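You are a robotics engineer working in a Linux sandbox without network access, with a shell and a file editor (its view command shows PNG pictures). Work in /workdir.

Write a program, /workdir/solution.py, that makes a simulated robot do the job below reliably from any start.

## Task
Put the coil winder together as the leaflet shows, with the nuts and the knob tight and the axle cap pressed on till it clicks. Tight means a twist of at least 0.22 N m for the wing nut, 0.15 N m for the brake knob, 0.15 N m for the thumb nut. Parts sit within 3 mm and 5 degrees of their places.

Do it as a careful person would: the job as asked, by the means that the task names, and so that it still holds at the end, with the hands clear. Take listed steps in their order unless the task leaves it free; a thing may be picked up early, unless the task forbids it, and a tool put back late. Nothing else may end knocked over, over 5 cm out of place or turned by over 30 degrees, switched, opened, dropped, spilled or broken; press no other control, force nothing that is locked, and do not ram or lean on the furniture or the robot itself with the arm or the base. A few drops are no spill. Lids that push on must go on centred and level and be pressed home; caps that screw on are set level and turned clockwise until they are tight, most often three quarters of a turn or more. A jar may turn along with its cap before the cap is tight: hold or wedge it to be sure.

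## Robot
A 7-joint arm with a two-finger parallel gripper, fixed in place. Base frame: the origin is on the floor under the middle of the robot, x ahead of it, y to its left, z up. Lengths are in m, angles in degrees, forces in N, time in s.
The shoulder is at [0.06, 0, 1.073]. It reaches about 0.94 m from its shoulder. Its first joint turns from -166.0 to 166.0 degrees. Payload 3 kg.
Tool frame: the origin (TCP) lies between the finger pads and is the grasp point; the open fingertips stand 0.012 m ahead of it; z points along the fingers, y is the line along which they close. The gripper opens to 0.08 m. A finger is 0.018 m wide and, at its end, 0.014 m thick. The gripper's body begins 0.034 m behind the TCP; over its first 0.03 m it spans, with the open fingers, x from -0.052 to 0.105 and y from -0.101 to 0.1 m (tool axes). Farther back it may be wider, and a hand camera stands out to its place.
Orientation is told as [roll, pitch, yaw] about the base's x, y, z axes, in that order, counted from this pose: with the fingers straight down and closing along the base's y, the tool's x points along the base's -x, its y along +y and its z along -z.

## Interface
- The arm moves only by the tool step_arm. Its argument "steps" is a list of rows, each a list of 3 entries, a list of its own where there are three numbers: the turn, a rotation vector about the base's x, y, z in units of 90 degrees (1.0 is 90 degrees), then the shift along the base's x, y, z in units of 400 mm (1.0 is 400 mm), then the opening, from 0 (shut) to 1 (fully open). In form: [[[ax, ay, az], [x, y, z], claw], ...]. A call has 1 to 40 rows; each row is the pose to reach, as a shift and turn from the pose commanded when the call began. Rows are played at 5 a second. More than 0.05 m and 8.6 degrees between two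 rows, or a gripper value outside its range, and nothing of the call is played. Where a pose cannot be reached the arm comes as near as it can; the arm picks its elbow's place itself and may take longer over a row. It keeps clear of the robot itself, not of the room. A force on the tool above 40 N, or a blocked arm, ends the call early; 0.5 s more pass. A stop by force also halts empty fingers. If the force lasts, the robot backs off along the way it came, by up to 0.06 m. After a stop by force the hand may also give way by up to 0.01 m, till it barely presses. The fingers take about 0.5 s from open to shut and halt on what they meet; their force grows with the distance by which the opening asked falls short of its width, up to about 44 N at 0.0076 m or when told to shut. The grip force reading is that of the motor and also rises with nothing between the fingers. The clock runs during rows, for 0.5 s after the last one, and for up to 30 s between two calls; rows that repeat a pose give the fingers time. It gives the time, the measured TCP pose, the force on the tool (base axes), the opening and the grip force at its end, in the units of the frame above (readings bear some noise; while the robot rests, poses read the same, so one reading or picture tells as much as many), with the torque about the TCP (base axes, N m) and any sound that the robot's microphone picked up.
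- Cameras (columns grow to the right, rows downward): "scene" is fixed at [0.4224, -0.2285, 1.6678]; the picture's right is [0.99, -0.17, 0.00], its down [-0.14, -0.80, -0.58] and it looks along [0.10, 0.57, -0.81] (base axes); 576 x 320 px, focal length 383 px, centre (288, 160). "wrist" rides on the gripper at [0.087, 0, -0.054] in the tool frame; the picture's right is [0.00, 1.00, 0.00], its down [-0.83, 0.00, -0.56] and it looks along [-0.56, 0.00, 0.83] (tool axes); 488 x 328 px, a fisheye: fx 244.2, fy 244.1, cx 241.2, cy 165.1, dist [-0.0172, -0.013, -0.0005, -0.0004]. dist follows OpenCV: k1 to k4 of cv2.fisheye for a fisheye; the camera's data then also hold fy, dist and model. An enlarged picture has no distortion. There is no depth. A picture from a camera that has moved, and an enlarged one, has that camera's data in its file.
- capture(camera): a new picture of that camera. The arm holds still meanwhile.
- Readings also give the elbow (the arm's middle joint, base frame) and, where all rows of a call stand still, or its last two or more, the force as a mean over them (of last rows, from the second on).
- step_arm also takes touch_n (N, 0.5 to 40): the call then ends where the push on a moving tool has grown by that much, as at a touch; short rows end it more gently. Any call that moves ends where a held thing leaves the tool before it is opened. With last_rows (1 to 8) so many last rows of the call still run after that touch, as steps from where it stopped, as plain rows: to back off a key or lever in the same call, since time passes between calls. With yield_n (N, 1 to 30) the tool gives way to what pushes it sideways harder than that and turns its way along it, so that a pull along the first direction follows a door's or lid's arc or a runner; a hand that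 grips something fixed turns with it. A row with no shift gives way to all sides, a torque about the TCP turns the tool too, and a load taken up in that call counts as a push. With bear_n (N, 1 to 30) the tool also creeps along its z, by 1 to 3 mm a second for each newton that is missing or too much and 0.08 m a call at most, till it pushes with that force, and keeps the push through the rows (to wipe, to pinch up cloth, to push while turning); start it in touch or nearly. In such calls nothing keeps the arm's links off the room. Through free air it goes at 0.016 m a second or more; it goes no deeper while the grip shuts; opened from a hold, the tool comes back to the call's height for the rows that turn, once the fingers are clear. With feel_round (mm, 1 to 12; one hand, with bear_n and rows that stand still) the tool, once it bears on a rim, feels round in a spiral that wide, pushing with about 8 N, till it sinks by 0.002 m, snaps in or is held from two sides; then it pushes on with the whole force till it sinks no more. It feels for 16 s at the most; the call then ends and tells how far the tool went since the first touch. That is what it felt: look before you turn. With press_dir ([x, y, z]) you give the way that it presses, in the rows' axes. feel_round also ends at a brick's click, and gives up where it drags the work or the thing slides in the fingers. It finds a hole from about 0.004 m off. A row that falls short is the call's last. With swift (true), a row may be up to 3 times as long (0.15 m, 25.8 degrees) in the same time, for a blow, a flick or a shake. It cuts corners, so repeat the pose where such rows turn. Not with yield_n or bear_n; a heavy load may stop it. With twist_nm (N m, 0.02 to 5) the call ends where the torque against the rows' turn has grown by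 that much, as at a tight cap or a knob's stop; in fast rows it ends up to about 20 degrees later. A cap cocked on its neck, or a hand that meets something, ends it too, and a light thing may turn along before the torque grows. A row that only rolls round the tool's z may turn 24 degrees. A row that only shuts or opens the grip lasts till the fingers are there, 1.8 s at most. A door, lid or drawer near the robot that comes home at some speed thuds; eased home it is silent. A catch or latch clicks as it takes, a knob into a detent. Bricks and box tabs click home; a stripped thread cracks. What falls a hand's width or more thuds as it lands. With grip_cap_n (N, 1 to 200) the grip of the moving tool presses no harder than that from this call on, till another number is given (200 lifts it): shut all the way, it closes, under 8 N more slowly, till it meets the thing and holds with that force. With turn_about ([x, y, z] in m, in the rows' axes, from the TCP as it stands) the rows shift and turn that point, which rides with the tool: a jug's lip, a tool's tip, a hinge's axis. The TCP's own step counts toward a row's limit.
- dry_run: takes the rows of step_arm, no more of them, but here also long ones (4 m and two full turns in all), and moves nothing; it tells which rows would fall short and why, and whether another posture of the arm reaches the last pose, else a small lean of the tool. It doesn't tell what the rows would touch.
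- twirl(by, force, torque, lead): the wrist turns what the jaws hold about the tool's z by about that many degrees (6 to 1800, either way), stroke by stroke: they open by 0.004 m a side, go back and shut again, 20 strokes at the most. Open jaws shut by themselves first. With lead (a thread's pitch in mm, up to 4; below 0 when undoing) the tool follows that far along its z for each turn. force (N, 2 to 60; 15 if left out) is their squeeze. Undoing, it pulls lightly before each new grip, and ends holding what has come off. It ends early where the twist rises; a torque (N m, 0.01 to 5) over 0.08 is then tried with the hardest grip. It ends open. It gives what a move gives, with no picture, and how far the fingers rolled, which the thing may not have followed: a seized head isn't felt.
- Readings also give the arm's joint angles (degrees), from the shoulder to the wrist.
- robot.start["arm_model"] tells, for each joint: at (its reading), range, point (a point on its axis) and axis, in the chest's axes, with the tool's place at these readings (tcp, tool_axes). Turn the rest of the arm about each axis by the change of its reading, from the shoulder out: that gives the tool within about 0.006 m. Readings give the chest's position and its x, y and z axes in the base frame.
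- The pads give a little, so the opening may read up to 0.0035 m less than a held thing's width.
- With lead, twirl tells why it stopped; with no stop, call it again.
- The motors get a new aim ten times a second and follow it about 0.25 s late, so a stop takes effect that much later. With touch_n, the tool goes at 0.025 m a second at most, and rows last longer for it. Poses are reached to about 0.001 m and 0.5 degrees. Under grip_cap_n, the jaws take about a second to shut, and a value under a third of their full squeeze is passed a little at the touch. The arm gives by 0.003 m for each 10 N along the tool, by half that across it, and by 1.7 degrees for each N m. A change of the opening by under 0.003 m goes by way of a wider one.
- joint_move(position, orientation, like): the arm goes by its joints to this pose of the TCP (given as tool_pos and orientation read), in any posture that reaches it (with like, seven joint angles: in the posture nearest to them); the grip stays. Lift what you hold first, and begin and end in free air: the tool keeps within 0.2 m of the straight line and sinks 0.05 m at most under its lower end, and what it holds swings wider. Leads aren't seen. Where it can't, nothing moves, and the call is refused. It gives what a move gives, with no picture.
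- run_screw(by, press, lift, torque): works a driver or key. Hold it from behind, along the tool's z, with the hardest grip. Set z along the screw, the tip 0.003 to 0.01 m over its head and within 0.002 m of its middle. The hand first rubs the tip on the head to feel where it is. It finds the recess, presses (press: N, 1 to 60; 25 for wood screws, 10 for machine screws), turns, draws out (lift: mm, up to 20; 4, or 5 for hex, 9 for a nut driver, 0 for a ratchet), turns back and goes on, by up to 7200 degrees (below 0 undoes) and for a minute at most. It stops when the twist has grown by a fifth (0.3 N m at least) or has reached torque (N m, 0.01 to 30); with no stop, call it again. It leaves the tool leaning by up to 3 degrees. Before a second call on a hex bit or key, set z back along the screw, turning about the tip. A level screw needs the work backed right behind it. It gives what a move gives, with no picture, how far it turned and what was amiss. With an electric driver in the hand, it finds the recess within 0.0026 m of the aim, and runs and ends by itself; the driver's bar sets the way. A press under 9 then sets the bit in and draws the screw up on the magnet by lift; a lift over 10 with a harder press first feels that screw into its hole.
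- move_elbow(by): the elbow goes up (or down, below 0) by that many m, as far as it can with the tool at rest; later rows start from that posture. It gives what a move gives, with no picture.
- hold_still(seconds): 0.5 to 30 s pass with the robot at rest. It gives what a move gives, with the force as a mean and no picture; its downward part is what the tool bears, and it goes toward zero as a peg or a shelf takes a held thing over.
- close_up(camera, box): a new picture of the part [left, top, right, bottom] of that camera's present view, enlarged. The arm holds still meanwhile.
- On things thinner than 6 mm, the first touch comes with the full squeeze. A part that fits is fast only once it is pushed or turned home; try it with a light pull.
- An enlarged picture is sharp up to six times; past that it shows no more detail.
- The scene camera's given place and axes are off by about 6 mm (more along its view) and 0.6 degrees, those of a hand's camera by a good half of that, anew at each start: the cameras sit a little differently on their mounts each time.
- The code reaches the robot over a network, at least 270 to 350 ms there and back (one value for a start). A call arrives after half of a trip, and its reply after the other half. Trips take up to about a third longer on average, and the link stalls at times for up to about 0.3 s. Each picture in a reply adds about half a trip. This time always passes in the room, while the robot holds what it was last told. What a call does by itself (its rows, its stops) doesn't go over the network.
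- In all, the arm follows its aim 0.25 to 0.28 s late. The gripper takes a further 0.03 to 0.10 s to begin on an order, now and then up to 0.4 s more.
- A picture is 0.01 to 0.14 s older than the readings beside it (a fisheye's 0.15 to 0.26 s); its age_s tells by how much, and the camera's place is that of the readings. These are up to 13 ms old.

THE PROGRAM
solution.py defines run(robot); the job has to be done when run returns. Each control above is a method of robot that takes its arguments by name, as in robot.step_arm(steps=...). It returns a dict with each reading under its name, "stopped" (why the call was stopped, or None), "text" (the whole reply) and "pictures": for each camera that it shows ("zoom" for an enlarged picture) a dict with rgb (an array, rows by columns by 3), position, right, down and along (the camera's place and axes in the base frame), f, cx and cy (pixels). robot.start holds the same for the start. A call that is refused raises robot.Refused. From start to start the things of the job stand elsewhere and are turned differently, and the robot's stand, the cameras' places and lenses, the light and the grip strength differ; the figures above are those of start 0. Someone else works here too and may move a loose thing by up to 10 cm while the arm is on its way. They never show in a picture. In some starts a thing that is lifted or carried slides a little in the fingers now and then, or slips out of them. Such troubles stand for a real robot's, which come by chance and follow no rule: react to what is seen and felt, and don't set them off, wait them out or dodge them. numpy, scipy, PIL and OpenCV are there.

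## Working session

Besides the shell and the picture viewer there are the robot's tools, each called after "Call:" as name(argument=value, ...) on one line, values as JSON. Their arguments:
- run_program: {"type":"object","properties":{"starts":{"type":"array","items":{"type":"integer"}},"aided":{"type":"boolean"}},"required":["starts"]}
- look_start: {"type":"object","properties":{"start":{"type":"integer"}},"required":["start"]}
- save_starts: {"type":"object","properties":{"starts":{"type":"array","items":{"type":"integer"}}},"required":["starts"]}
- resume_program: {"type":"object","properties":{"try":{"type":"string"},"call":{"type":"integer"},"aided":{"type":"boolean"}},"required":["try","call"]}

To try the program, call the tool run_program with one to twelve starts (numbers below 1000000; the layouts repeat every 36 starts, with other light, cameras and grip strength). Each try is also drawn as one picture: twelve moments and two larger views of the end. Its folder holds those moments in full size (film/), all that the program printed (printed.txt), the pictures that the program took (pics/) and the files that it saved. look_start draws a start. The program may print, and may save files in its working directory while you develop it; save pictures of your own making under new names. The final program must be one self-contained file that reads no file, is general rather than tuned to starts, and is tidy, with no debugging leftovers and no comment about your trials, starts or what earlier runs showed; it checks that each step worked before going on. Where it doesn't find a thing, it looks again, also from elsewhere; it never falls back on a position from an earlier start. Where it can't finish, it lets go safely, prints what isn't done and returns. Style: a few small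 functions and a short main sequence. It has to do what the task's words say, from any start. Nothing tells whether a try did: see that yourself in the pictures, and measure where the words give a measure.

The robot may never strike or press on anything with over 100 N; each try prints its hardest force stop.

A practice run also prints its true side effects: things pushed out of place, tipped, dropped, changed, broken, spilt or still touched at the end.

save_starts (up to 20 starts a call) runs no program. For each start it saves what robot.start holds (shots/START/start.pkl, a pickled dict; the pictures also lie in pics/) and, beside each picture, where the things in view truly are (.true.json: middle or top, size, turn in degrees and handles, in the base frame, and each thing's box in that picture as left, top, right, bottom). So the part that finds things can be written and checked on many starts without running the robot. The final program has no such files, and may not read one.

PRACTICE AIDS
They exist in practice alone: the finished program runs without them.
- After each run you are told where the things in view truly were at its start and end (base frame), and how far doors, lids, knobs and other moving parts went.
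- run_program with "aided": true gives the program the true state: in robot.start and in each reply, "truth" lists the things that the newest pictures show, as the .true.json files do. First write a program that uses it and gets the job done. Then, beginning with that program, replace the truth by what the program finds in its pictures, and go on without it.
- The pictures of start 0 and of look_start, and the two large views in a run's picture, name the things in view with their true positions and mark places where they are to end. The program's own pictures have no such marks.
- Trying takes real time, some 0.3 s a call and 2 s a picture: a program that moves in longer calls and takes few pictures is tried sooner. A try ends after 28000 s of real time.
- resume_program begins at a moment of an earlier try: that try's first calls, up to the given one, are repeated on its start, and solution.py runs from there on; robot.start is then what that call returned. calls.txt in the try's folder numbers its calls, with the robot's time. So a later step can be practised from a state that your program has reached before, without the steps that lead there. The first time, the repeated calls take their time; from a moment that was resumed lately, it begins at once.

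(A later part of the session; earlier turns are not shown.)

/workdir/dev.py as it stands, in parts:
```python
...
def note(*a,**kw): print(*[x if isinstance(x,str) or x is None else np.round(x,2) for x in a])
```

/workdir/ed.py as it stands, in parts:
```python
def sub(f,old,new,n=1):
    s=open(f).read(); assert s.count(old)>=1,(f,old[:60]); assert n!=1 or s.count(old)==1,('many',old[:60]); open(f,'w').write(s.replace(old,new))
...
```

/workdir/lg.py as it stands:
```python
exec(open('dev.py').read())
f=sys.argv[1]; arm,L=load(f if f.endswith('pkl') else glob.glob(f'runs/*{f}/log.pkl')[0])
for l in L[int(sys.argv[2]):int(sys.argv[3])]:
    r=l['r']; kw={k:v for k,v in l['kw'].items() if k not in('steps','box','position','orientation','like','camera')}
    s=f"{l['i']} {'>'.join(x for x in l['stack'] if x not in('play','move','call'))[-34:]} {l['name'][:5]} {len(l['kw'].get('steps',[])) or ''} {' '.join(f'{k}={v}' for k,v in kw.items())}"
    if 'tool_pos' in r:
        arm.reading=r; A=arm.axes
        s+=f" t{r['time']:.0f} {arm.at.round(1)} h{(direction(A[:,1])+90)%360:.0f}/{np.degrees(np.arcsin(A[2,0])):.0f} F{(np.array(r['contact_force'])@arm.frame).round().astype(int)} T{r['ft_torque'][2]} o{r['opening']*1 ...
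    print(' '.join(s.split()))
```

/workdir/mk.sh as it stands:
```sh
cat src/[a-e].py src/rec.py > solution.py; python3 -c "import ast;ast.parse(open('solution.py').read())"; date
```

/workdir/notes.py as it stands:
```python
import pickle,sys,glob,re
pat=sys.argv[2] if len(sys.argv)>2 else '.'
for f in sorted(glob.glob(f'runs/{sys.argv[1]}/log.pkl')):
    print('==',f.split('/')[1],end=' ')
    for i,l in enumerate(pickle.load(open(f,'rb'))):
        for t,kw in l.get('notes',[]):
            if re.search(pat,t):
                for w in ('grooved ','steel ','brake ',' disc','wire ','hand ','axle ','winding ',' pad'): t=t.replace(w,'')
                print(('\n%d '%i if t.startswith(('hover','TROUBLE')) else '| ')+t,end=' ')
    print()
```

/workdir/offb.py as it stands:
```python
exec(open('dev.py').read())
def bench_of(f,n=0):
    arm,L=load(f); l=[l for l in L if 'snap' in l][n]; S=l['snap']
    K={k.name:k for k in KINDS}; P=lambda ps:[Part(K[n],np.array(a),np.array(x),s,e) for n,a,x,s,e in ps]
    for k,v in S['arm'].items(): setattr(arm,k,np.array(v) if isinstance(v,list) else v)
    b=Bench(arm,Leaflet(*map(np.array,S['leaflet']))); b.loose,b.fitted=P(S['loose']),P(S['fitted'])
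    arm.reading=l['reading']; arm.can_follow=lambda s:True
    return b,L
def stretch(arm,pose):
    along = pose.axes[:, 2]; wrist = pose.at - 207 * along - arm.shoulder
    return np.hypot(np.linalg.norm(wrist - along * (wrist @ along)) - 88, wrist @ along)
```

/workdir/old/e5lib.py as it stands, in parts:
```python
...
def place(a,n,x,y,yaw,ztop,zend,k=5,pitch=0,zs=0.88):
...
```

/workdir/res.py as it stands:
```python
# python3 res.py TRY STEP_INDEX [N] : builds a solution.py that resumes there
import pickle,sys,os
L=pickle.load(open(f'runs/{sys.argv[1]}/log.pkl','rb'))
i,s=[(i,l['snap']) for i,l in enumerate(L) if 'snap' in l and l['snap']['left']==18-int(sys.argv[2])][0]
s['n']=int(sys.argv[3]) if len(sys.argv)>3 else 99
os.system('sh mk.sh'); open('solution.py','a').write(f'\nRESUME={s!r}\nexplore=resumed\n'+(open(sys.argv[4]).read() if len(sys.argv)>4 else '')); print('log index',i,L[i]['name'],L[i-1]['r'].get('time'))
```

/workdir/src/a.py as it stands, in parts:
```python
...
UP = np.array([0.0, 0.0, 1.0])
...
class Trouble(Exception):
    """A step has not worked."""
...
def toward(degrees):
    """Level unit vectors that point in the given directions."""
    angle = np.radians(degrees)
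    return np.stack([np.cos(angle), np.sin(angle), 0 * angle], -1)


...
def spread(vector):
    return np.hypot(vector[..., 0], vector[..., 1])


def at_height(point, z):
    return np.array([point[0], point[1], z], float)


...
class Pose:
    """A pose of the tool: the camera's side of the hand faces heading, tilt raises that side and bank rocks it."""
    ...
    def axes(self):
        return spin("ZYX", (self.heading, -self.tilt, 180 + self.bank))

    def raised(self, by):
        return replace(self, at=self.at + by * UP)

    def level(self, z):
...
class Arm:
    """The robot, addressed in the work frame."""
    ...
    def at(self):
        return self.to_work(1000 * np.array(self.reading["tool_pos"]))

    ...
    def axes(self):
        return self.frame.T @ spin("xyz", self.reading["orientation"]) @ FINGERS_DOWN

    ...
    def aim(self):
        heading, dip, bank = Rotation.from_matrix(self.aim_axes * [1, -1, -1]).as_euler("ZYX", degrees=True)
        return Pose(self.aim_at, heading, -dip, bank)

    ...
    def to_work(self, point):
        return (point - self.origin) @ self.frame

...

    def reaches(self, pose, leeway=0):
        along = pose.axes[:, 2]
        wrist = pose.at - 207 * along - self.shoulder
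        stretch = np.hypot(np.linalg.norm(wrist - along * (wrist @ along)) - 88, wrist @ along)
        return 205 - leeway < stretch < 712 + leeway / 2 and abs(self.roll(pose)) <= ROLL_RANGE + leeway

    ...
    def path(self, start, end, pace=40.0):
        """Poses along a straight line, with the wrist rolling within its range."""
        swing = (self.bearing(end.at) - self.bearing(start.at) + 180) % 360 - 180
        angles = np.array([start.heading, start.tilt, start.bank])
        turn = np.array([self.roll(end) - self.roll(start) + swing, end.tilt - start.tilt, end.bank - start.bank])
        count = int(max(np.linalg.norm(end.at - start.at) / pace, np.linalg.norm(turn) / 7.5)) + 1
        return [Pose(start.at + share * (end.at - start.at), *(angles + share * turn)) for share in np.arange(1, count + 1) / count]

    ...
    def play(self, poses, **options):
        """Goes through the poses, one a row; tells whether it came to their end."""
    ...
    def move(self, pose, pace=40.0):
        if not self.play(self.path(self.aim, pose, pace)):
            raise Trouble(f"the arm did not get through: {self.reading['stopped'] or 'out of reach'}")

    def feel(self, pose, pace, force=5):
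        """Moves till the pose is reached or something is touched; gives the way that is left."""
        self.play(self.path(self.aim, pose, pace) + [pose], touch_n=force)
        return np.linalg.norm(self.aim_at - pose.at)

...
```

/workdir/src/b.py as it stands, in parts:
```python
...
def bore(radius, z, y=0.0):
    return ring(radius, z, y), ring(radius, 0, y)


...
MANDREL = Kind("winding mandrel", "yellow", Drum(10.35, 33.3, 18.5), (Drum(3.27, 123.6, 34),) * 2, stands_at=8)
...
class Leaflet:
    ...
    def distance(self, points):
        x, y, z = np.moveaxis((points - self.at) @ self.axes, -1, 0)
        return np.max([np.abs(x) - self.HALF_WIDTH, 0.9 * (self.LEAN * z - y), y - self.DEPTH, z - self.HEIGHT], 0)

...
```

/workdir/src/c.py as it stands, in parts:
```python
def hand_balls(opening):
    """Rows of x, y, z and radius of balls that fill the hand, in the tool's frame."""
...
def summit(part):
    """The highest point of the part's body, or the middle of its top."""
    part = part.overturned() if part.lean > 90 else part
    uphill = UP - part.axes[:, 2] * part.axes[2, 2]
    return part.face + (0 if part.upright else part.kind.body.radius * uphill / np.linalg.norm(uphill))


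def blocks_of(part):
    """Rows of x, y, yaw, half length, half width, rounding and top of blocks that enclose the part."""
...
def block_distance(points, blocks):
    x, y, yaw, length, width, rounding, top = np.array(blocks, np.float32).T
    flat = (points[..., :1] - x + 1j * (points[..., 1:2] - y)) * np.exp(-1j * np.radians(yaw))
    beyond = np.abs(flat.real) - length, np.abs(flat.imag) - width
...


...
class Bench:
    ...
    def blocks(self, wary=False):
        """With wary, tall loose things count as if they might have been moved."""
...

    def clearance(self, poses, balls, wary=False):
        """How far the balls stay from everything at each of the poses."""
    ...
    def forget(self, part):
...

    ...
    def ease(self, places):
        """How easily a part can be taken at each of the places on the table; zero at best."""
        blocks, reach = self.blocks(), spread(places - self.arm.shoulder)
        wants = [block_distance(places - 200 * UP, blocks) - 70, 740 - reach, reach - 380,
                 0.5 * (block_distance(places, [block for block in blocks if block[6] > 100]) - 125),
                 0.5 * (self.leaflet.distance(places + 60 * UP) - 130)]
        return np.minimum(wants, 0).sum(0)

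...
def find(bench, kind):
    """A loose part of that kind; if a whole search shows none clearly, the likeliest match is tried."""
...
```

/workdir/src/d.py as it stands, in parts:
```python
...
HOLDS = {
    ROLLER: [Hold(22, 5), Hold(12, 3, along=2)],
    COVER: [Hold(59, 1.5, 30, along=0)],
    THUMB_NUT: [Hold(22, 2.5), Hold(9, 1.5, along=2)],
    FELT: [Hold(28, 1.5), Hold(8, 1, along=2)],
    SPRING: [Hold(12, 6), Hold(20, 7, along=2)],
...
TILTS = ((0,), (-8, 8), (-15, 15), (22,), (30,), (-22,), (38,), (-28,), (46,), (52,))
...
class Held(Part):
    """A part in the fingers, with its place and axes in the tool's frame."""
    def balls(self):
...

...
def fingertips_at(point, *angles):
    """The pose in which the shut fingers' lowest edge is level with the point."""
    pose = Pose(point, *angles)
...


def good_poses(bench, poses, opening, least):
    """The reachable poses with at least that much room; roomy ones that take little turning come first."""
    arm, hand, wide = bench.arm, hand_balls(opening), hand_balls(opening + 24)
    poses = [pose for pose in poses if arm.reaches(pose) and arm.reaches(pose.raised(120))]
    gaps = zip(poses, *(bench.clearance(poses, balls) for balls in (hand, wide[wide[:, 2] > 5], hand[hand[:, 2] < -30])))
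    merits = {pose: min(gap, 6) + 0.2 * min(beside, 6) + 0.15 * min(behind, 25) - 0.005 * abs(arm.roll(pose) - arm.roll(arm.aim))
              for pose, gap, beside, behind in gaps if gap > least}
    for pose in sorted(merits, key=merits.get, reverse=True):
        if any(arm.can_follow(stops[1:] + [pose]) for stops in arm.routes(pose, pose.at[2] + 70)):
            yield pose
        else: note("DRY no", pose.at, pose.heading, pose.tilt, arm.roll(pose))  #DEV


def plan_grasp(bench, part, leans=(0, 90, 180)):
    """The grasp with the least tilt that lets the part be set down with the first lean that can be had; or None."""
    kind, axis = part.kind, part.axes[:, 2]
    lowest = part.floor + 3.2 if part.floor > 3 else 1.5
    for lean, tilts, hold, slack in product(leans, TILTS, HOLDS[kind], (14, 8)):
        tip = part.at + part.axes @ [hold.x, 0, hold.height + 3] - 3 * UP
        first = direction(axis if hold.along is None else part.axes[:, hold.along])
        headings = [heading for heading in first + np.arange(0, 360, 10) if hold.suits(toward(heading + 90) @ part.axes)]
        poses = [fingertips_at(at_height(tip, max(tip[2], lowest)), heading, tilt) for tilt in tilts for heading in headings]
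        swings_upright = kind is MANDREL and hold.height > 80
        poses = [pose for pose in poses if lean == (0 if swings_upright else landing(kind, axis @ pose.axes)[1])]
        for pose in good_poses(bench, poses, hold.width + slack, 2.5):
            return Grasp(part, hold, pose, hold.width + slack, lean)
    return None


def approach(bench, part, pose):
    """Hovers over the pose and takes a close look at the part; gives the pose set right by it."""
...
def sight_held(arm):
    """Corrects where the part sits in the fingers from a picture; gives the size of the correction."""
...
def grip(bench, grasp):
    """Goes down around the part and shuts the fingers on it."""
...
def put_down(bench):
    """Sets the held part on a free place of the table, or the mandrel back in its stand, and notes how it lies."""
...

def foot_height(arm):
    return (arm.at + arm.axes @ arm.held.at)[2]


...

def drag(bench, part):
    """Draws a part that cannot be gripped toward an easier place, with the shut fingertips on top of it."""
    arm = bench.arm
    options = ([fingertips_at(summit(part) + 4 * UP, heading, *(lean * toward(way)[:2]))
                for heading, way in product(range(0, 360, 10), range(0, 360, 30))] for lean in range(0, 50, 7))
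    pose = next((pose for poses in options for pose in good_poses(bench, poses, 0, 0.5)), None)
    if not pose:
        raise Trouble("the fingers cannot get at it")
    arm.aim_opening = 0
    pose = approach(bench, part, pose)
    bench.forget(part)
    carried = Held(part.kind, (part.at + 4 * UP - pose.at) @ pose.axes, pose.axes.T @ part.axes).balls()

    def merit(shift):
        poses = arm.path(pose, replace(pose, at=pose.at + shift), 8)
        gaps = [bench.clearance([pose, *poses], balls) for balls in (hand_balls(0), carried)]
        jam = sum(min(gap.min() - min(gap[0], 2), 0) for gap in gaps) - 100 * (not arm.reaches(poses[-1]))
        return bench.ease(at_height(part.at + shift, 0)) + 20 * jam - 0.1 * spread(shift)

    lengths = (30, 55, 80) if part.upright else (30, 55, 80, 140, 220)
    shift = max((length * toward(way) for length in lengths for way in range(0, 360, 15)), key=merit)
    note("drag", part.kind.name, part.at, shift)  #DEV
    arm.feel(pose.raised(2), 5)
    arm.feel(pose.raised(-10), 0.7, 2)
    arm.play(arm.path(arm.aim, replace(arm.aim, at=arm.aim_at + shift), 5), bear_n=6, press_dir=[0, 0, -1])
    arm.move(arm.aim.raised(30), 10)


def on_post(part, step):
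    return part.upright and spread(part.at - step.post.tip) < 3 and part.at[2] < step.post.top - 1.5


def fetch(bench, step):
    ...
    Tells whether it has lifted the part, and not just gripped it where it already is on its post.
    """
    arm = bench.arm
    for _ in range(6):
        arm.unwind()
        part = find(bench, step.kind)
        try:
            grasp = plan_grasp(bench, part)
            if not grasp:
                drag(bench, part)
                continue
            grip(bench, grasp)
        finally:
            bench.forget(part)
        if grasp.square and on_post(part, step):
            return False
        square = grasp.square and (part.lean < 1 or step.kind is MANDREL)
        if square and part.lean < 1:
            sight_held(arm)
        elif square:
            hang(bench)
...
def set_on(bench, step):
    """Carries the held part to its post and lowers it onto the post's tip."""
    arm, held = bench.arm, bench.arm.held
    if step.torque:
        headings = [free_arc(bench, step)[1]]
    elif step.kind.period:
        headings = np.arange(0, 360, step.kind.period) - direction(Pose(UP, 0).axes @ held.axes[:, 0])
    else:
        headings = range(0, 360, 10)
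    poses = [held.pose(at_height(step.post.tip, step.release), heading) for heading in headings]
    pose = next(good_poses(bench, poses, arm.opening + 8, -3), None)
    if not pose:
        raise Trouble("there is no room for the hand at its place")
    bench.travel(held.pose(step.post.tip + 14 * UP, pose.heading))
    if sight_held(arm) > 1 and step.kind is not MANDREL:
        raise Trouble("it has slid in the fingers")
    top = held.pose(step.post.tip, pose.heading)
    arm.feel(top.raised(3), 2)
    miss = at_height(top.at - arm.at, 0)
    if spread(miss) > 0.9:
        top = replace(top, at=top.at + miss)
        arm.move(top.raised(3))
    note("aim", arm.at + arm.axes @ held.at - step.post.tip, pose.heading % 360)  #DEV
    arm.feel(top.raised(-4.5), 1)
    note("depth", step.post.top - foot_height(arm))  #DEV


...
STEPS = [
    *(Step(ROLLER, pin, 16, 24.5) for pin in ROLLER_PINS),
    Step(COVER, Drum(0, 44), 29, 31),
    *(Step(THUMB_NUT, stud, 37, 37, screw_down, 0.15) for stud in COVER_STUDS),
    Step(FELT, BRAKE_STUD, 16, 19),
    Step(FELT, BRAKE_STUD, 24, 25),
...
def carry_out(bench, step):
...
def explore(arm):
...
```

View /workdir/v/a.png

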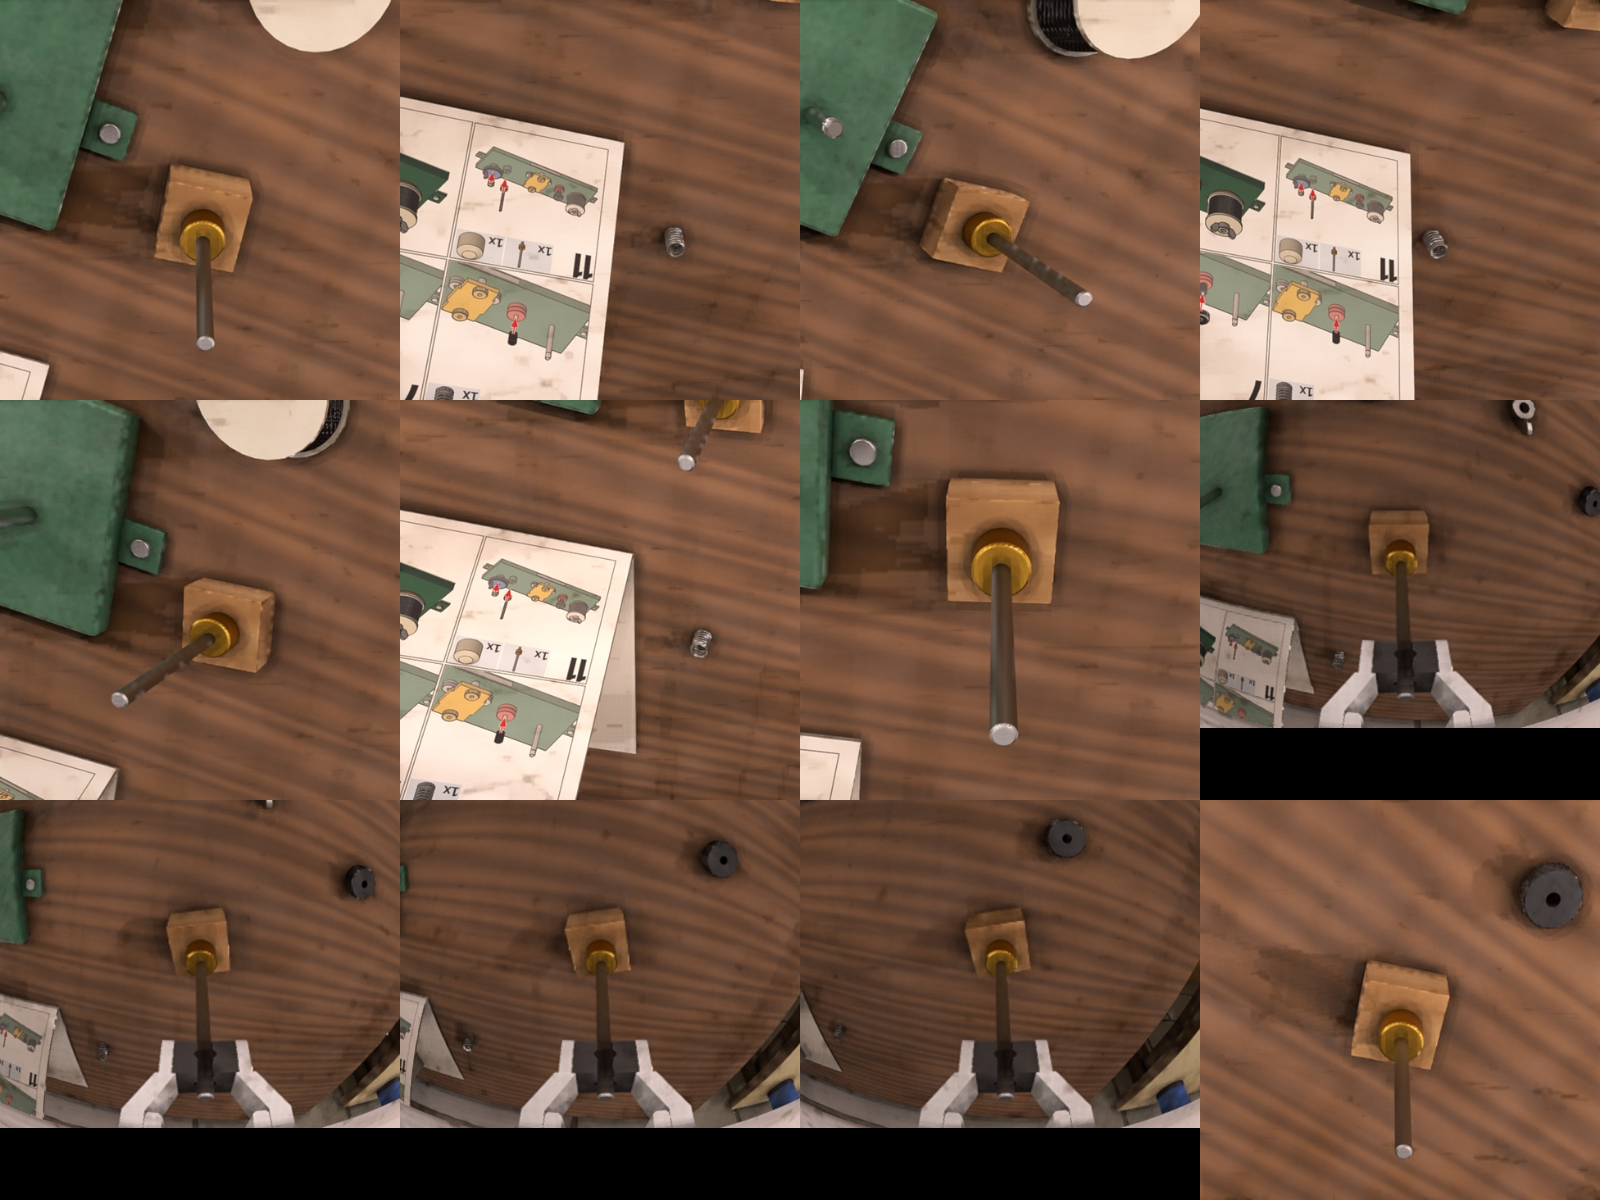

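```bash
cd /workdir && cat > t29.py <<'E'
exec(open('offb.py').read())
def fk(M,q):
    P=np.array(M['point'])*1000; A=np.array(M['axis'],float); T=np.array(M['tcp'])*1000
    for j in range(7):
        R=Rotation.from_rotvec(A[j]/np.linalg.norm(A[j])*(q[j]-M['at'][j]),degrees=True).as_matrix(); c=P[j].copy()
        P[j+1:]=(P[j+1:]-c)@R.T+c; A[j+1:]=A[j+1:]@R.T; T=R@(T-c)+c
    return P+[0,0,1073],A,T+[0,0,1073]
if __name__=='__main__':
  seen=set()
  for f in sorted(glob.glob('runs/*/log.pkl'))[::-1]:
    lay=int(f.split('start')[1].split('/')[0])%36
    if lay in seen or os.path.getsize(f)<8e6: continue
    try: b,L=bench_of(f)
    except Exception as e: continue
    if 'arm_model' not in L[0]['r'] or sum('snap' in l for l in L)<18: continue
    seen.add(lay); arm=b.arm; M=L[0]['r']['arm_model']; man=[p for p in b.loose if p.kind is MANDREL][0]
    rows=[]
    for l in L:
        if 'snap' in l and l['snap']['left']==1: break
        if 'joint angles' not in l['r']: continue
        P,A,T=fk(M,l['r']['joint angles']); W=arm.to_work(P[4]); a5,a6=A[4]@arm.frame,A[5]@arm.frame
        pts=np.array([W,W+85*a6,W+85*a6-70*a5,W+60*a6-140*a5,W-230*a5]); r=np.array([55,48,35,35,58])
        arm.reading=l['r']
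        rows.append(((pts[:,2]-r).min(),(block_distance(pts,blocks_of(man))-r).min(),(b.leaflet.distance(pts)-r).min(),l['i'],np.degrees(np.arccos(-arm.axes[2,2]))))
    rows=np.array(rows); print(lay,f,*[f"{n} {rows[:,k].min():.0f}@{rows[rows[:,k].argmin(),3]:.0f}/{rows[rows[:,k].argmin(),4]:.0f}" for k,n in enumerate(('table','mandrel','leaflet'))],flush=True)
E
timeout 570 python3 t29.py
```

```text
27 runs/037_start315/log.pkl table 111@731/54 mandrel 103@564/0 leaflet 110@838/0
26 runs/037_start314/log.pkl table 137@697/54 mandrel 36@347/0 leaflet 38@976/0
24 runs/037_start312/log.pkl table 166@583/0 mandrel 55@610/8 leaflet 105@583/0
23 runs/037_start311/log.pkl table 165@878/0 mandrel 103@251/0 leaflet 88@878/0
22 runs/037_start310/log.pkl table 164@621/0 mandrel 130@798/0 leaflet 136@798/0
21 runs/037_start309/log.pkl table 115@570/30 mandrel 19@570/30 leaflet 69@570/30
20 runs/037_start308/log.pkl table 165@490/0 mandrel 159@139/0 leaflet 165@462/0
18 runs/037_start306/log.pkl table 139@1063/15 mandrel 39@768/0 leaflet 82@1063/15
17 runs/037_start305/log.pkl table 154@267/8 mandrel 22@267/8 leaflet 23@761/0
15 runs/037_start303/log.pkl table 100@522/30 mandrel 37@522/30 leaflet 148@521/30
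29 runs/037_start29/log.pkl table 166@652/0 mandrel 34@652/0 leaflet 117@805/0
25 runs/036_start241/log.pkl table 67@763/41 mandrel 38@524/15 leaflet 174@523/15
13 runs/036_start229/log.pkl table 100@642/28 mandrel 143@1004/8 leaflet 155@250/8
7 runs/036_start223/log.pkl table 151@244/14 mandrel 47@749/0 leaflet 109@244/14
4 runs/036_start220/log.pkl table 166@272/0 mandrel 36@565/0 leaflet 39@639/0
2 runs/036_start218/log.pkl table 165@470/0 mandrel 182@839/0 leaflet 176@236/0
1 runs/036_start217/log.pkl table 156@219/15 mandrel 27@812/8 leaflet 71@219/15
0 runs/036_start216/log.pkl table 116@754/30 mandrel 17@640/15 leaflet 165@745/30
3 runs/033_start39/log.pkl table 165@409/0 mandrel 36@521/0 leaflet 160@521/0
19 runs/033_start19/log.pkl table 118@523/22 mandrel 134@187/0 leaflet 163@220/0
16 runs/033_start16/log.pkl table 88@336/30 mandrel 40@435/0 leaflet 73@336/30
12 runs/033_start12/log.pkl table 165@240/0 mandrel 34@798/0 leaflet 128@945/0
11 runs/033_start11/log.pkl table 165@272/0 mandrel 101@634/0 leaflet 164@541/0
10 runs/033_start10/log.pkl table 165@565/0 mandrel 36@1010/0 leaflet 72@1010/0
9 runs/028_start9/log.pkl table 166@812/0 mandrel 87@977/0 leaflet 147@457/0
8 runs/028_start8/log.pkl table 165@469/0 mandrel 36@646/0 leaflet 171@442/0
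6 runs/028_start6/log.pkl table 139@397/15 mandrel 98@397/15 leaflet 142@814/0
5 runs/028_start5/log.pkl table 141@624/28 mandrel 37@520/0 leaflet 44@624/28
14 runs/028_start14/log.pkl table 162@795/8 mandrel 31@783/8 leaflet 115@783/8/workdir/t29.py:24: RuntimeWarning: invalid value encountered in arccos
  rows.append(((pts[:,2]-r).min(),(block_distance(pts,blocks_of(man))-r).min(),(b.leaflet.distance(pts)-r).min(),l['i'],np.degrees(np.arccos(-arm.axes[2,2]))))
```

```bash
cd /workdir && cat ed.py && cat > /tmp/e.py <<'E'
from ed import *
sub(A,'''    def raised(self, by):
        return replace(self, at=self.at + by * UP)
''','''    def shifted(self, by):
        return replace(self, at=self.at + by)

    def raised(self, by):
        return self.shifted(by * UP)
''')
sub(A,'''    def reaches(self, pose, leeway=0):
        along = pose.axes[:, 2]
        wrist = pose.at - 207 * along - self.shoulder
        stretch = np.hypot(np.linalg.norm(wrist - along * (wrist @ along)) - 88, wrist @ along)
''','''    def wrist(self, pose):
        """Where the forearm ends when the tool is at the pose."""
        along, inward = pose.axes[:, 2], self.shoulder - pose.at
        across = inward - along * (inward @ along)
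        return pose.at - 207 * along + 88 * across / np.linalg.norm(across)

    def reaches(self, pose, leeway=0):
        stretch = np.linalg.norm(self.wrist(pose) - self.shoulder)
''')
sub(D,'''    arm, hand, wide = bench.arm, hand_balls(opening), hand_balls(opening + 24)
    poses = [pose for pose in poses if arm.reaches(pose) and arm.reaches(pose.raised(120))]
''','''    arm, blocks, hand, wide = bench.arm, bench.blocks(), hand_balls(opening), hand_balls(opening + 24)
    poses = [pose for pose in poses
             if arm.reaches(pose) and arm.reaches(pose.raised(120)) and block_distance(arm.wrist(pose), blocks) > 60]
''')
sub(D,'def plan_grasp(bench, part, leans=(0, 90, 180)):','def plan_grasp(bench, part, leans=(0, 90, 180), choices=TILTS):')
sub(D,'product(leans, TILTS, HOLDS','product(leans, choices, HOLDS')
s=open(D).read()
a=s.index('def drag(bench, part):'); b=s.index('def on_post(')
s=s[:a]+'''def best_shift(bench, part, pose, lengths):
    """The shift along the table by which a tool at the pose draws the part to the easiest place."""
    arm = bench.arm
    carried = Held(part.kind, (part.at + 4 * UP - pose.at) @ pose.axes, pose.axes.T @ part.axes).balls()

    def merit(shift):
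        poses = arm.path(pose, pose.shifted(shift), 8)
        gaps = [bench.clearance([pose, *poses], balls) for balls in (hand_balls(0), carried)]
        jam = sum(min(gap.min() - min(gap[0], 2), 0) for gap in gaps) - 100 * (not arm.reaches(poses[-1]))
        return bench.ease(at_height(part.at + shift, 0)) + 20 * jam - 0.1 * spread(shift)

    return max((length * toward(way) for length in lengths for way in range(0, 360, 15)), key=merit)


def drag(bench, part):
    """Draws a part that cannot be gripped toward an easier place, with the shut fingertips on top of it.

    Tells whether they could get at it.
    """
    arm = bench.arm
    options = ([fingertips_at(summit(part) + 4 * UP, heading, *(lean * toward(way)[:2]))
                for heading, way in product(range(0, 360, 10), range(0, 360, 30))] for lean in range(0, 50, 7))
    pose = next((pose for poses in options for pose in good_poses(bench, poses, 0, 0.5)), None)
    if not pose:
        return False
    arm.aim_opening = 0
    pose = approach(bench, part, pose)
    bench.forget(part)
    shift = best_shift(bench, part, pose, (30, 55, 80) if part.upright else (30, 55, 80, 140, 220))
    note("drag", part.kind.name, part.at, shift)  #DEV
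    arm.feel(pose.raised(2), 5)
    arm.feel(pose.raised(-10), 0.7, 2)
    arm.play(arm.path(arm.aim, arm.aim.shifted(shift), 5), bear_n=6, press_dir=[0, 0, -1])
    arm.move(arm.aim.raised(30), 10)
    return True


def take_rake(bench, spot):
    """Lifts the mandrel with a grip that lets its foot get to the spot; gives the pose of the tool for that."""
    arm, mandrel = bench.arm, find(bench, MANDREL)
    grasps = [plan_grasp(bench, mandrel, [0], [tilts]) for tilts in TILTS if mandrel.upright]
    bench.forget(mandrel)
    for grasp in filter(None, grasps):
        poses = [Pose(spot + grasp.pose.at - mandrel.at, heading, grasp.pose.tilt) for heading in range(0, 360, 10)]
        for pose in good_poses(bench, poses, grasp.hold.width, 4):
            grip(bench, grasp)
            sight_held(arm)
            arm.move(arm.aim.raised(25), 8)
            return pose
    bench.loose.append(mandrel)
    raise Trouble("the fingers cannot get at it")


def rake(bench, part):
    """Draws a part that is beyond the fingers' reach nearer, with the mandrel's foot in its bore."""
    arm = bench.arm
    pose = take_rake(bench, at_height(part.middle, part.floor + 3))
    approach(bench, part, pose.shifted(-30 * toward(pose.heading)))
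    sight_held(arm)
    bench.forget(part)
    for _ in range(2):
        arm.feel(arm.aim.shifted(summit(part) + 5 * UP - foot(arm)), 5)
        note("rake aim", foot(arm) - part.at, pose.tilt, pose.heading)  #DEV
    arm.feel(arm.aim.raised(part.floor + 3 - foot(arm)[2]), 0.7, 2)
    shift = best_shift(bench, part, arm.aim, (80, 120, 160, 220))
    note("rake", foot(arm) - part.at, shift)  #DEV
    arm.feel(arm.aim.shifted(shift), 5)
    arm.move(arm.aim.raised(part.kind.body.top + 20), 8)
    bench.loose.insert(0, replace(part, at=part.at + shift))
    put_down(bench)


'''+s[b:]
s=s.replace('''def foot_height(arm):
    return (arm.at + arm.axes @ arm.held.at)[2]''','''def foot(arm):
    """Where the held part's foot is."""
    return arm.at + arm.axes @ arm.held.at''').replace('foot_height(arm)','foot(arm)[2]')
open(D,'w').write(s)
sub(D,'''            if not grasp:
                drag(bench, part)
                continue
''','''            if not grasp:
                if not drag(bench, part):
                    rake(bench, part)
                continue
''')
sub(D,"top = replace(top, at=top.at + miss)","top = top.shifted(miss)")
sub(C,"[block for block in blocks if block[6] > 100]","tall")
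sub(C,'''        blocks, reach = self.blocks(), spread(places - self.arm.shoulder)
''','''        blocks, reach = self.blocks(), spread(places - self.arm.shoulder)
        tall = [block for block in blocks if block[6] > 100] + [(*at[:2], 0, 0, 0, 3.5, 132) for at in self.mandrel_stands]
''')
E
python3 -c "import sys;sys.path.insert(0,'.');exec(open('/tmp/e.py').read())"
cat > /tmp/x.py <<'E'
def _job(robot):
    arm=Arm(robot); bench=explore(arm)
    carry_out(bench,replace(STEPS[10],seat=16,release=17))
E
python3 res.py 040_start34 17 99 /tmp/x.py
```

```text
def sub(f,old,new,n=1):
    s=open(f).read(); assert s.count(old)>=1,(f,old[:60]); assert n!=1 or s.count(old)==1,('many',old[:60]); open(f,'w').write(s.replace(old,new))
def between(f,a,b,new):
    s=open(f).read(); i=s.index(a); j=s.index(b,i) if b else len(s); open(f,'w').write(s[:i]+new+s[j:])
A,B,C,D=['src/%s.py'%x for x in 'abcd']
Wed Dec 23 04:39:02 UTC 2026
log index 101 close_up 127.7
```

Call:
resume_program(try="040_start34", call=101, aided=true)

```text
start 34: the program ran to its end; ended at 1283 s after 643 calls; force stops 0; side effects: none; picture: runs/042_start34/film.png
truly, at the start (base frame, m): cork disc middle [0.397, -0.799, 0.744], turned -124.0 degrees; wire spool middle [0.624, -0.209, 0.765], turned 31.0 degrees; felt pad middle [0.425, -0.26, 0.744], turned -167.0 degrees; felt pad middle [0.264, -0.737, 0.744], turned -84.0 degrees; grooved roller middle [0.419, -0.339, 0.746], turned -151.0 degrees; grooved roller middle [0.348, -0.627, 0.746], turned -37.0 degrees; grooved roller middle [0.175, -0.482, 0.746], turned -130.0 degrees; grooved roller middle [0.282, -0.414, 0.746], turned -98.0 degrees; grooved roller middle [0.34, -0.388, 0.746], turned 177.0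 degrees; roller cover middle [0.282, -0.525, 0.744], turned 140.0 degrees; hand wheel middle [0.17, -0.668, 0.762], turned -110.0 degrees; winding mandrel middle [0.71, -0.297, 0.81], turned -126.0 degrees; wing nut middle [0.704, -0.138, 0.75], turned 149.0 degrees; brake knob middle [0.807, -0.1, 0.746], turned 166.0 degrees; thumb nut middle [0.636, -0.12, 0.744], turned -41.0 degrees; thumb nut middle [0.344, -0.451, 0.744], turned 164.0 degrees
truly, at the end (base frame, m): wire spool middle [0.624, -0.209, 0.765], turned 31.0 degrees; felt pad middle [0.425, -0.26, 0.744], turned -167.0 degrees; steel spring middle [0.565, -0.393, 0.766], turned -49.0 degrees; grooved roller middle [0.419, -0.339, 0.746], turned -151.0 degrees; grooved roller middle [0.282, -0.414, 0.746], turned -98.0 degrees; grooved roller middle [0.34, -0.388, 0.746], turned 177.0 degrees; roller cover middle [0.282, -0.525, 0.744], turned 140.0 degrees; winding mandrel middle [0.648, -0.231, 0.748], turned -58.0 degrees; wing nut middle [0.704, -0.138, 0.75], turned 149.0 degrees; brake knob middle [0.807, -0.1, 0.746], turned 166.0 degrees; thumb nut middle [0.636, -0.12, 0.744], turned -41.0 degrees; thumb nut middle [0.344, -0.451, 0.744], turned 164.0 degrees; axle cap middle [0.52, -0.296, 0.747], turned -106.0 degrees; coil winder leaflet middle [0.683, -0.632, 0.873], turned -134.0 degrees; wooden block middle [0.696, -0.185, 0.753], turned -160.0 degrees
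The steel spring: it is not where it was seen.
The steel spring: the fingers did not get hold of it.
The steel spring: the arm did not get through: out of reach.
The steel spring: something is in the way.
While putting it down: something is in the way.
The steel spring: the fingers did not get hold of it.
The steel spring: the fingers cannot get at it.
The steel spring: the fingers cannot get at it.
## calls 644 sim 1281.9 real 1776
```

```bash
cd /workdir && python3 notes.py 042_start34 | cut -c1-900; python3 lg.py 042_start34 0 75 | cut -c1-240
```

```text
== 042_start34 
20 hover mandrel 0.56 [-0.1 0.1 0. ] 350.0 30 | held mandrel 0.36 [ 0.2 -0.1 0.1] 6.0 
31 hover spring 0.62 [ 0. -0. 0.] 90 30 | held mandrel 0.34 [-0.2 0.3 -0.1] 6.0 | rake aim [ 0.3 0.6 24.9] 30 90 | rake aim [-0.6 0.1 23.7] 30 90 | rake [ 0.2 -1.3 20.1] [-110. -190.5 0. ] | down mandrel [-244.4 34.4 0. ] 29.9 0 [-0.2 0.3 0.1] 
58 hover spring 0.02 [-1.1 3.9 0. ] 60.0 0 
58 TROUBLE spring it is not where it was seen [-355.9 18. 105.5] | stray spring 0.24 [-204.1 11.8 14. ] 90.0 [-250. 27.2 0. ] 68:0.19 35:0.17 | stray spring 0.5 [-257.2 186.8 6. ] 90.0 [-254.4 199.2 0. ] 0:0.25 
124 hover mandrel 0.58 [-0.3 0.9 0. ] 230.0 30 | held mandrel 0.35 [ 0.2 -0. 0.1] 6.0 
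135 hover fallen spring 90 30 | held mandrel 0.36 [-0.1 -0.3 -0. ] 6.0 | rake aim [ 8.3 15.2 11.3] 30 90 | rake aim [ 8.2 18. 12. ] 30 90 | rake [ 8. 18.5 5.8] [-110. -190.5 0. ] | down mandrel [-244.7 35.3 0. ] 29.9 0 [-0.1 0.5 0.2] 
160 hover fallen spring 64.17 -22 
162 TROUBLE spring the fingers did not get hold of it [-364.3 3.7 17.9] 
168 TROUBLE spring the arm did not get through: out of reach [-362.6 3.8 295.3] | stray spring 0.26 [-203.9 10.6 14. ] 90.0 [-248.8 30.1 0. ] 42:0.16 0:0.09 | stray spring 0.52 [-248.7 202.6 6. ] 90.0 [-254.6 198.2 0. ] 0:0.25 
252 hover mandrel 0.58 [-0.3 0.3 0. ] 230.0 30 | held mandrel 0.38 [0.2 0.1 0.1] 6.1 
263 hover fallen spring 90 30 | held mandrel 0.14 [ 0.9 -0.1 0.5] 5.5 | rake aim [ -8.5 -18.5 11.8] 30 90 | rake aim [ -8.3 -16.8 10. ] 30 90 | rake [ -8. -17.6 9.5] [-110. -190.5 0. ] 
276 TROUBLE spring something is in the way [-245. 35.2 155.6] 
282 TROUBLE down something is in the way [-245. 36.1 155.6] 
289 hover fallen spring 243.54 -22 
291 TROUBLE spring the fingers did not get hold of it [-362.3 3.8 18.8] | stray spring 0.34 [-252.7 33.2 6. ] 90.0 [-249.8 43.9 0. ] 105:0.26 102:0.24 | stray mandrel 0.5 [-191.6 -29.8 12.2] 94.0 [-215.2 -38.1 0. ] 0:0.31 26:0.30 | stray spring 0.09 [-281.6 -56.4 44.3] 91.12 [-298. -79. 0.] 69:0.05 0:0.00 | stray spring 0.29 [-257.2 33.1 6. ] 90.0 [-199.7 -25.6 0. ] 0:0.22 | stray spring 0.47 [-256.6 190.5 6. ] 90.0 [-252.3 202.5 0. ] 0:0.27 
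390 TROUBLE spring the fingers cannot get at it [-348. 5.9 341.8] | stray spring 0.33 [-252.6 33.1 6. ] 90.0 [-249.2 44.3 0. ] 34:0.29 27:0.27 | stray spring 0.29 [-259.1 32.3 6. ] 90.0 [-199.4 -29.3 0. ] 0:0.21 54:0.00 | stray spring 0.51 [-255.5 189.1 6. ] 90.0 [-253.1 201.8 0. ] 0:0.30 
461 TROUBLE spring the fingers cannot get at it [-351.2 6.7 340.5] | stray spring 0.34 [-248.2 49.6 19.9] 81.22 [-249.6 44.2 0. ] 37:0.30 0:0.21 | stray spring 0.29 [-256.3 32.2 6. ] 90.0 [-199.8 -29.5 0. ] 0:0.22 46:0.00 | stray spring 0.49 [-246.6 206.3 6. ] 90.0 [-252.5 202. 0. ] 0:0.25 
536 hover fallen spring 240 -24.25 | drag spring [-246.6 206.3 6. ] [-110. -190.5 0. ] | stray spring 0.21 [-306.5 -51.8 6. ] 90.0 [-310. -49.8 0. ] 0:0.13 | stray spring 0.31 [-204. -30. -1.7] 21.95 [-199.9 -29.7 0. ] 90:0.25 0:0.21 | stray spring 0.74 [-257.7 186.9 0. ] 0.0 [-258.8 187.3 0. ] 90:0.42 
600 hover spring 0.56 [ 0.4 -0.3 0. ] 70.0 38 | down spring [-170. -160. 0.] 38.0 0 [-0.1 -0.5 0.1] 
623 hover spring 0.52 [-0.2 0.1 0. ] 350.0 0 | held spring 0.36 [-0.4 0.2 -0. ] 11.8 | held spring 0.33 [-0.1 0. -0. ] 11.8 | aim [-0.1 -0. 2. ] 310 | depth 4.3 | left -0.1 | check spring 0.35 [-0.2 0.3 0. ] 0.0 
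0 start t128 [361.7 10.9 353. ] h241/-17 F[0 0 0] T0.0 o79.8 q9,86,2
1 __init__ captu
2 __init__ hold_ seconds=0.5 t130 [361.7 10.9 353. ] h241/-17 F[ 0 -1 0] T-0.01 o79.8 q9,86,2
3 sp>good_poses><genexpr>>can_follow dry_r 5
4 sp>good_poses><genexpr>>can_follow dry_r 5
5 sp>good_poses><genexpr>>can_follow dry_r 5
6 sp>good_poses><genexpr>>can_follow dry_r 5
7 sp>good_poses><genexpr>>can_follow dry_r 5
8 sp>good_poses><genexpr>>can_follow dry_r 5
9 sp>good_poses><genexpr>>can_follow dry_r 5
10 sp>good_poses><genexpr>>can_follow dry_r 5
11 sp>good_poses><genexpr>>can_follow dry_r 5
12 sp>good_poses><genexpr>>can_follow dry_r 5
13 ke>good_poses><genexpr>>can_follow dry_r 7
14 proach>travel><genexpr>>can_follow dry_r 6
15 ake>take_rake>grip>approach>travel step_ 2 t137 [360.5 10.4 321.8] h241/-17 F[0 0 0] T-0.02 o20.6 q9,89,3
16 >grip>approach>travel>anchor>swing joint t138 [361.5 11.1 320.9] h241/-17 F[0 0 0] T0.04 o20.6 q9,89,3
17 ake>take_rake>grip>approach>travel step_ 16 t142 [-243.1 35. 319.9] h350/30 F[ 1 -1 -1] T-0.02 o20.6 q22,39,-51
18 _rake>grip>approach>travel>descend step_ 5 t144 [-243.7 35. 191.7] h350/30 F[1 0 1] T0.0 o20.6 q22,57,-43
19 ake_rake>grip>approach>look>settle hold_ seconds=0.5 t145 [-243.8 35. 191.7] h350/30 F[0 0 0] T0.03 o20.6 q22,57,-43
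20 >rake>take_rake>grip>approach>look close
21 fetch>rake>take_rake>grip>approach step_ 1 t147 [-243.6 34.9 192.9] h350/30 F[0 0 0] T-0.01 o20.6 q22,57,-43
22 out>fetch>rake>take_rake>grip>feel step_ 16 touch_n=5 t151 [-244.4 34.3 123. ] h350/30 F[1 0 0] T-0.01 o20.6 q23,59,-40
23 >fetch>rake>take_rake>grip>fingers step_ 2 grip_cap_n=30 t152 [-244.4 34.4 123.1] h350/30 F[ 0 0 -1] T0.0 o6.0 q23,59,-40
24 e>take_rake>sight_held>look>settle hold_ seconds=0.5 t154 [-244.4 34.4 123.1] h350/30 F[0 0 1] T0.0 o6.0 q23,59,-40
25 tch>rake>take_rake>sight_held>look close
26 carry_out>fetch>rake>take_rake step_ 4 t156 [-243.7 34.2 147.9] h350/30 F[ 0 0 -1] T0.03 o6.0 q23,59,-41
27 proach>travel><genexpr>>can_follow dry_r 5
28 rry_out>fetch>rake>approach>travel step_ 2 t158 [-244.5 33.7 188.9] h350/30 F[ 0 0 -1] T0.04 o6.0 q23,58,-42
29 rry_out>fetch>rake>approach>travel step_ 14 t161 [-246.4 178.9 188.5] h90/30 F[1 0 0] T-0.01 o6.0 q36,63,-135
30 ut>fetch>rake>approach>look>settle hold_ seconds=0.5 t163 [-246.2 179. 188.1] h90/30 F[ 0 0 -1] T0.01 o6.0 q36,63,-135
31 carry_out>fetch>rake>approach>look close
32 carry_out>fetch>rake>approach step_ 1 t164 [-246.2 179. 188. ] h90/30 F[ 1 0 -1] T0.0 o6.0 q36,63,-135
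33 >fetch>rake>sight_held>look>settle hold_ seconds=0.5 t166 [-246.2 179. 188. ] h90/30 F[ 0 0 -1] T0.0 o6.0 q36,63,-135
34 rry_out>fetch>rake>sight_held>look close
35 carry_out>fetch>rake>feel step_ 13 touch_n=5 t170 [-245.8 208.9 140. ] h90/30 F[ 1 0 -1] T0.02 o6.0 q34,45,-141
36 carry_out>fetch>rake>feel step_ 2 touch_n=5 t171 [-246.7 208.4 138.8] h90/30 F[ 0 0 -1] T-0.03 o6.0 q34,45,-141
37 carry_out>fetch>rake>feel step_ 31 touch_n=2 t173 [-246.1 207.1 135.2] h90/30 F[1 0 1] T0.01 o6.0 q34,46,-141 stopped in row 7: the force on the tool changed by as much as was aske
38 carry_out>fetch>rake>feel step_ 40 touch_n=5 t183 [-343.9 38. 136.4] h90/30 F[-1 0 1] T-0.02 o6.0 q29,91,-106
39 carry_out>fetch>rake>feel step_ 6 touch_n=5 t185 [-355.1 16.6 135.7] h90/30 F[0 0 0] T-0.01 o6.0 q29,94,-103
40 carry_out>fetch>rake step_ 5 t186 [-357. 17.1 174.2] h90/30 F[ 1 0 -1] T-0.02 o6.0 q31,95,-106
41 es>good_poses><genexpr>>can_follow dry_r 2
42 t_down>travel><genexpr>>can_follow dry_r 3
43 >rake>put_down>travel>anchor>swing joint t188 [-356.1 17.3 173.7] h90/30 F[-1 0 -1] T0.02 o6.0 q31,95,-106
44 rry_out>fetch>rake>put_down>travel step_ 3 t190 [-245.1 34.9 175. ] h75/30 F[-1 0 -1] T-0.02 o6.0 q26,102,-98
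45 fetch>rake>put_down>travel>descend step_ 1 t191 [-244.9 35.5 173. ] h75/30 F[ 0 0 -1] T-0.01 o6.0 q26,102,-98
46 >rake>put_down>travel>descend>feel step_ 6 touch_n=5 t193 [-244.9 34.4 153.6] h75/30 F[ 0 -1 -1] T0.01 o6.0 q25,102,-96
47 carry_out>fetch>rake>put_down>feel step_ 7 touch_n=5 t195 [-244.6 34.1 132.3] h75/30 F[0 1 0] T-0.02 o6.0 q23,101,-94
48 carry_out>fetch>rake>put_down>feel step_ 15 touch_n=3 t198 [-244.7 34.7 123.2] h75/30 F[0 0 0] T-0.01 o6.0 q22,100,-93 stopped in row 12: the force on the tool changed by as much as was ask
49 fetch>rake>put_down>let_go>fingers step_ 2 grip_cap_n=200 t200 [-244.7 34.6 123.2] h75/30 F[0 0 0] T-0.01 o14.1 q22,100,-93
50 rry_out>fetch>rake>put_down>let_go step_ 4 t202 [-243.3 34. 165.6] h75/30 F[-1 1 0] T0.03 o14.1 q25,102,-98
51 sp>good_poses><genexpr>>can_follow dry_r 2
52 proach>travel><genexpr>>can_follow dry_r 3
53 >grip>approach>travel>anchor>swing joint t204 [-244.4 34.7 167.6] h75/30 F[0 0 0] T0.01 o14.1 q25,102,-98
54 rry_out>fetch>grip>approach>travel step_ 5 t205 [-356.5 19. 168.5] h60/0 F[0 0 0] T0.0 o26.0 q36,72,-107
55 fetch>grip>approach>travel>descend step_ 1 t206 [-357. 19.2 154.3] h60/0 F[1 0 1] T0.02 o26.0 q36,72,-107
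56 >grip>approach>travel>descend>feel step_ 12 touch_n=5 t210 [-355.9 18. 105.4] h60/0 F[-1 -1 1] T-0.02 o26.0 q34,73,-106
57 ut>fetch>grip>approach>look>settle hold_ seconds=0.5 t211 [-355.9 18. 105.5] h60/0 F[ 0 -1 0] T0.01 o26.0 q34,73,-106
58 carry_out>fetch>grip>approach>look close
59 carry_out>free_hand>let_go>fingers step_ 2 grip_cap_n=200 t213 [-355.8 18. 105.5] h60/0 F[0 0 1] T-0.01 o34.2 q34,73,-106
60 carry_out>free_hand>let_go step_ 3 t215 [-356.1 17.5 130. ] h60/0 F[0 1 0] T-0.02 o34.2 q34,73,-106
61 glance>travel><genexpr>>can_follow dry_r 6
62 find>search>suspects>glance>travel step_ 8 t218 [-356.2 18. 326. ] h60/0 F[0 0 0] T0.01 o34.2 q37,60,-111
63 find>search>suspects>glance>travel step_ 16 t222 [-420.2 -45.6 326. ] h306/-0 F[0 0 0] T0.0 o34.2 q22,70,6
64 search>suspects>glance>look>settle hold_ seconds=0.5 t223 [-420. -45.4 326.2] h306/-0 F[0 0 0] T0.04 o34.2 q22,70,6
65 h>find>search>suspects>glance>look close
66 glance>travel><genexpr>>can_follow dry_r 4
67 find>search>suspects>glance>travel step_ 6 t226 [-207. -46.8 325. ] h290/0 F[0 0 0] T-0.01 o34.2 q18,101,3
68 rch>suspects>glance>travel>descend step_ 1 t227 [-207.3 -47.1 324.2] h290/0 F[0 0 1] T0.0 o34.2 q18,101,3
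69 search>suspects>glance>look>settle hold_ seconds=0.5 t228 [-207.2 -47.1 324.4] h290/0 F[0 0 0] T0.0 o34.2 q18,101,3
70 h>find>search>suspects>glance>look close
71 glance>travel><genexpr>>can_follow dry_r 3
72 rch>discover>examine>glance>travel step_ 1 t230 [-226.8 -31.5 325.8] h291/0 F[ 0 0 -1] T-0.03 o34.2 q18,96,4
73 iscover>examine>glance>look>settle hold_ seconds=0.5 t232 [-226.6 -31.6 325. ] h291/0 F[0 0 0] T-0.04 o34.2 q18,96,4
74 earch>discover>examine>glance>look close
```

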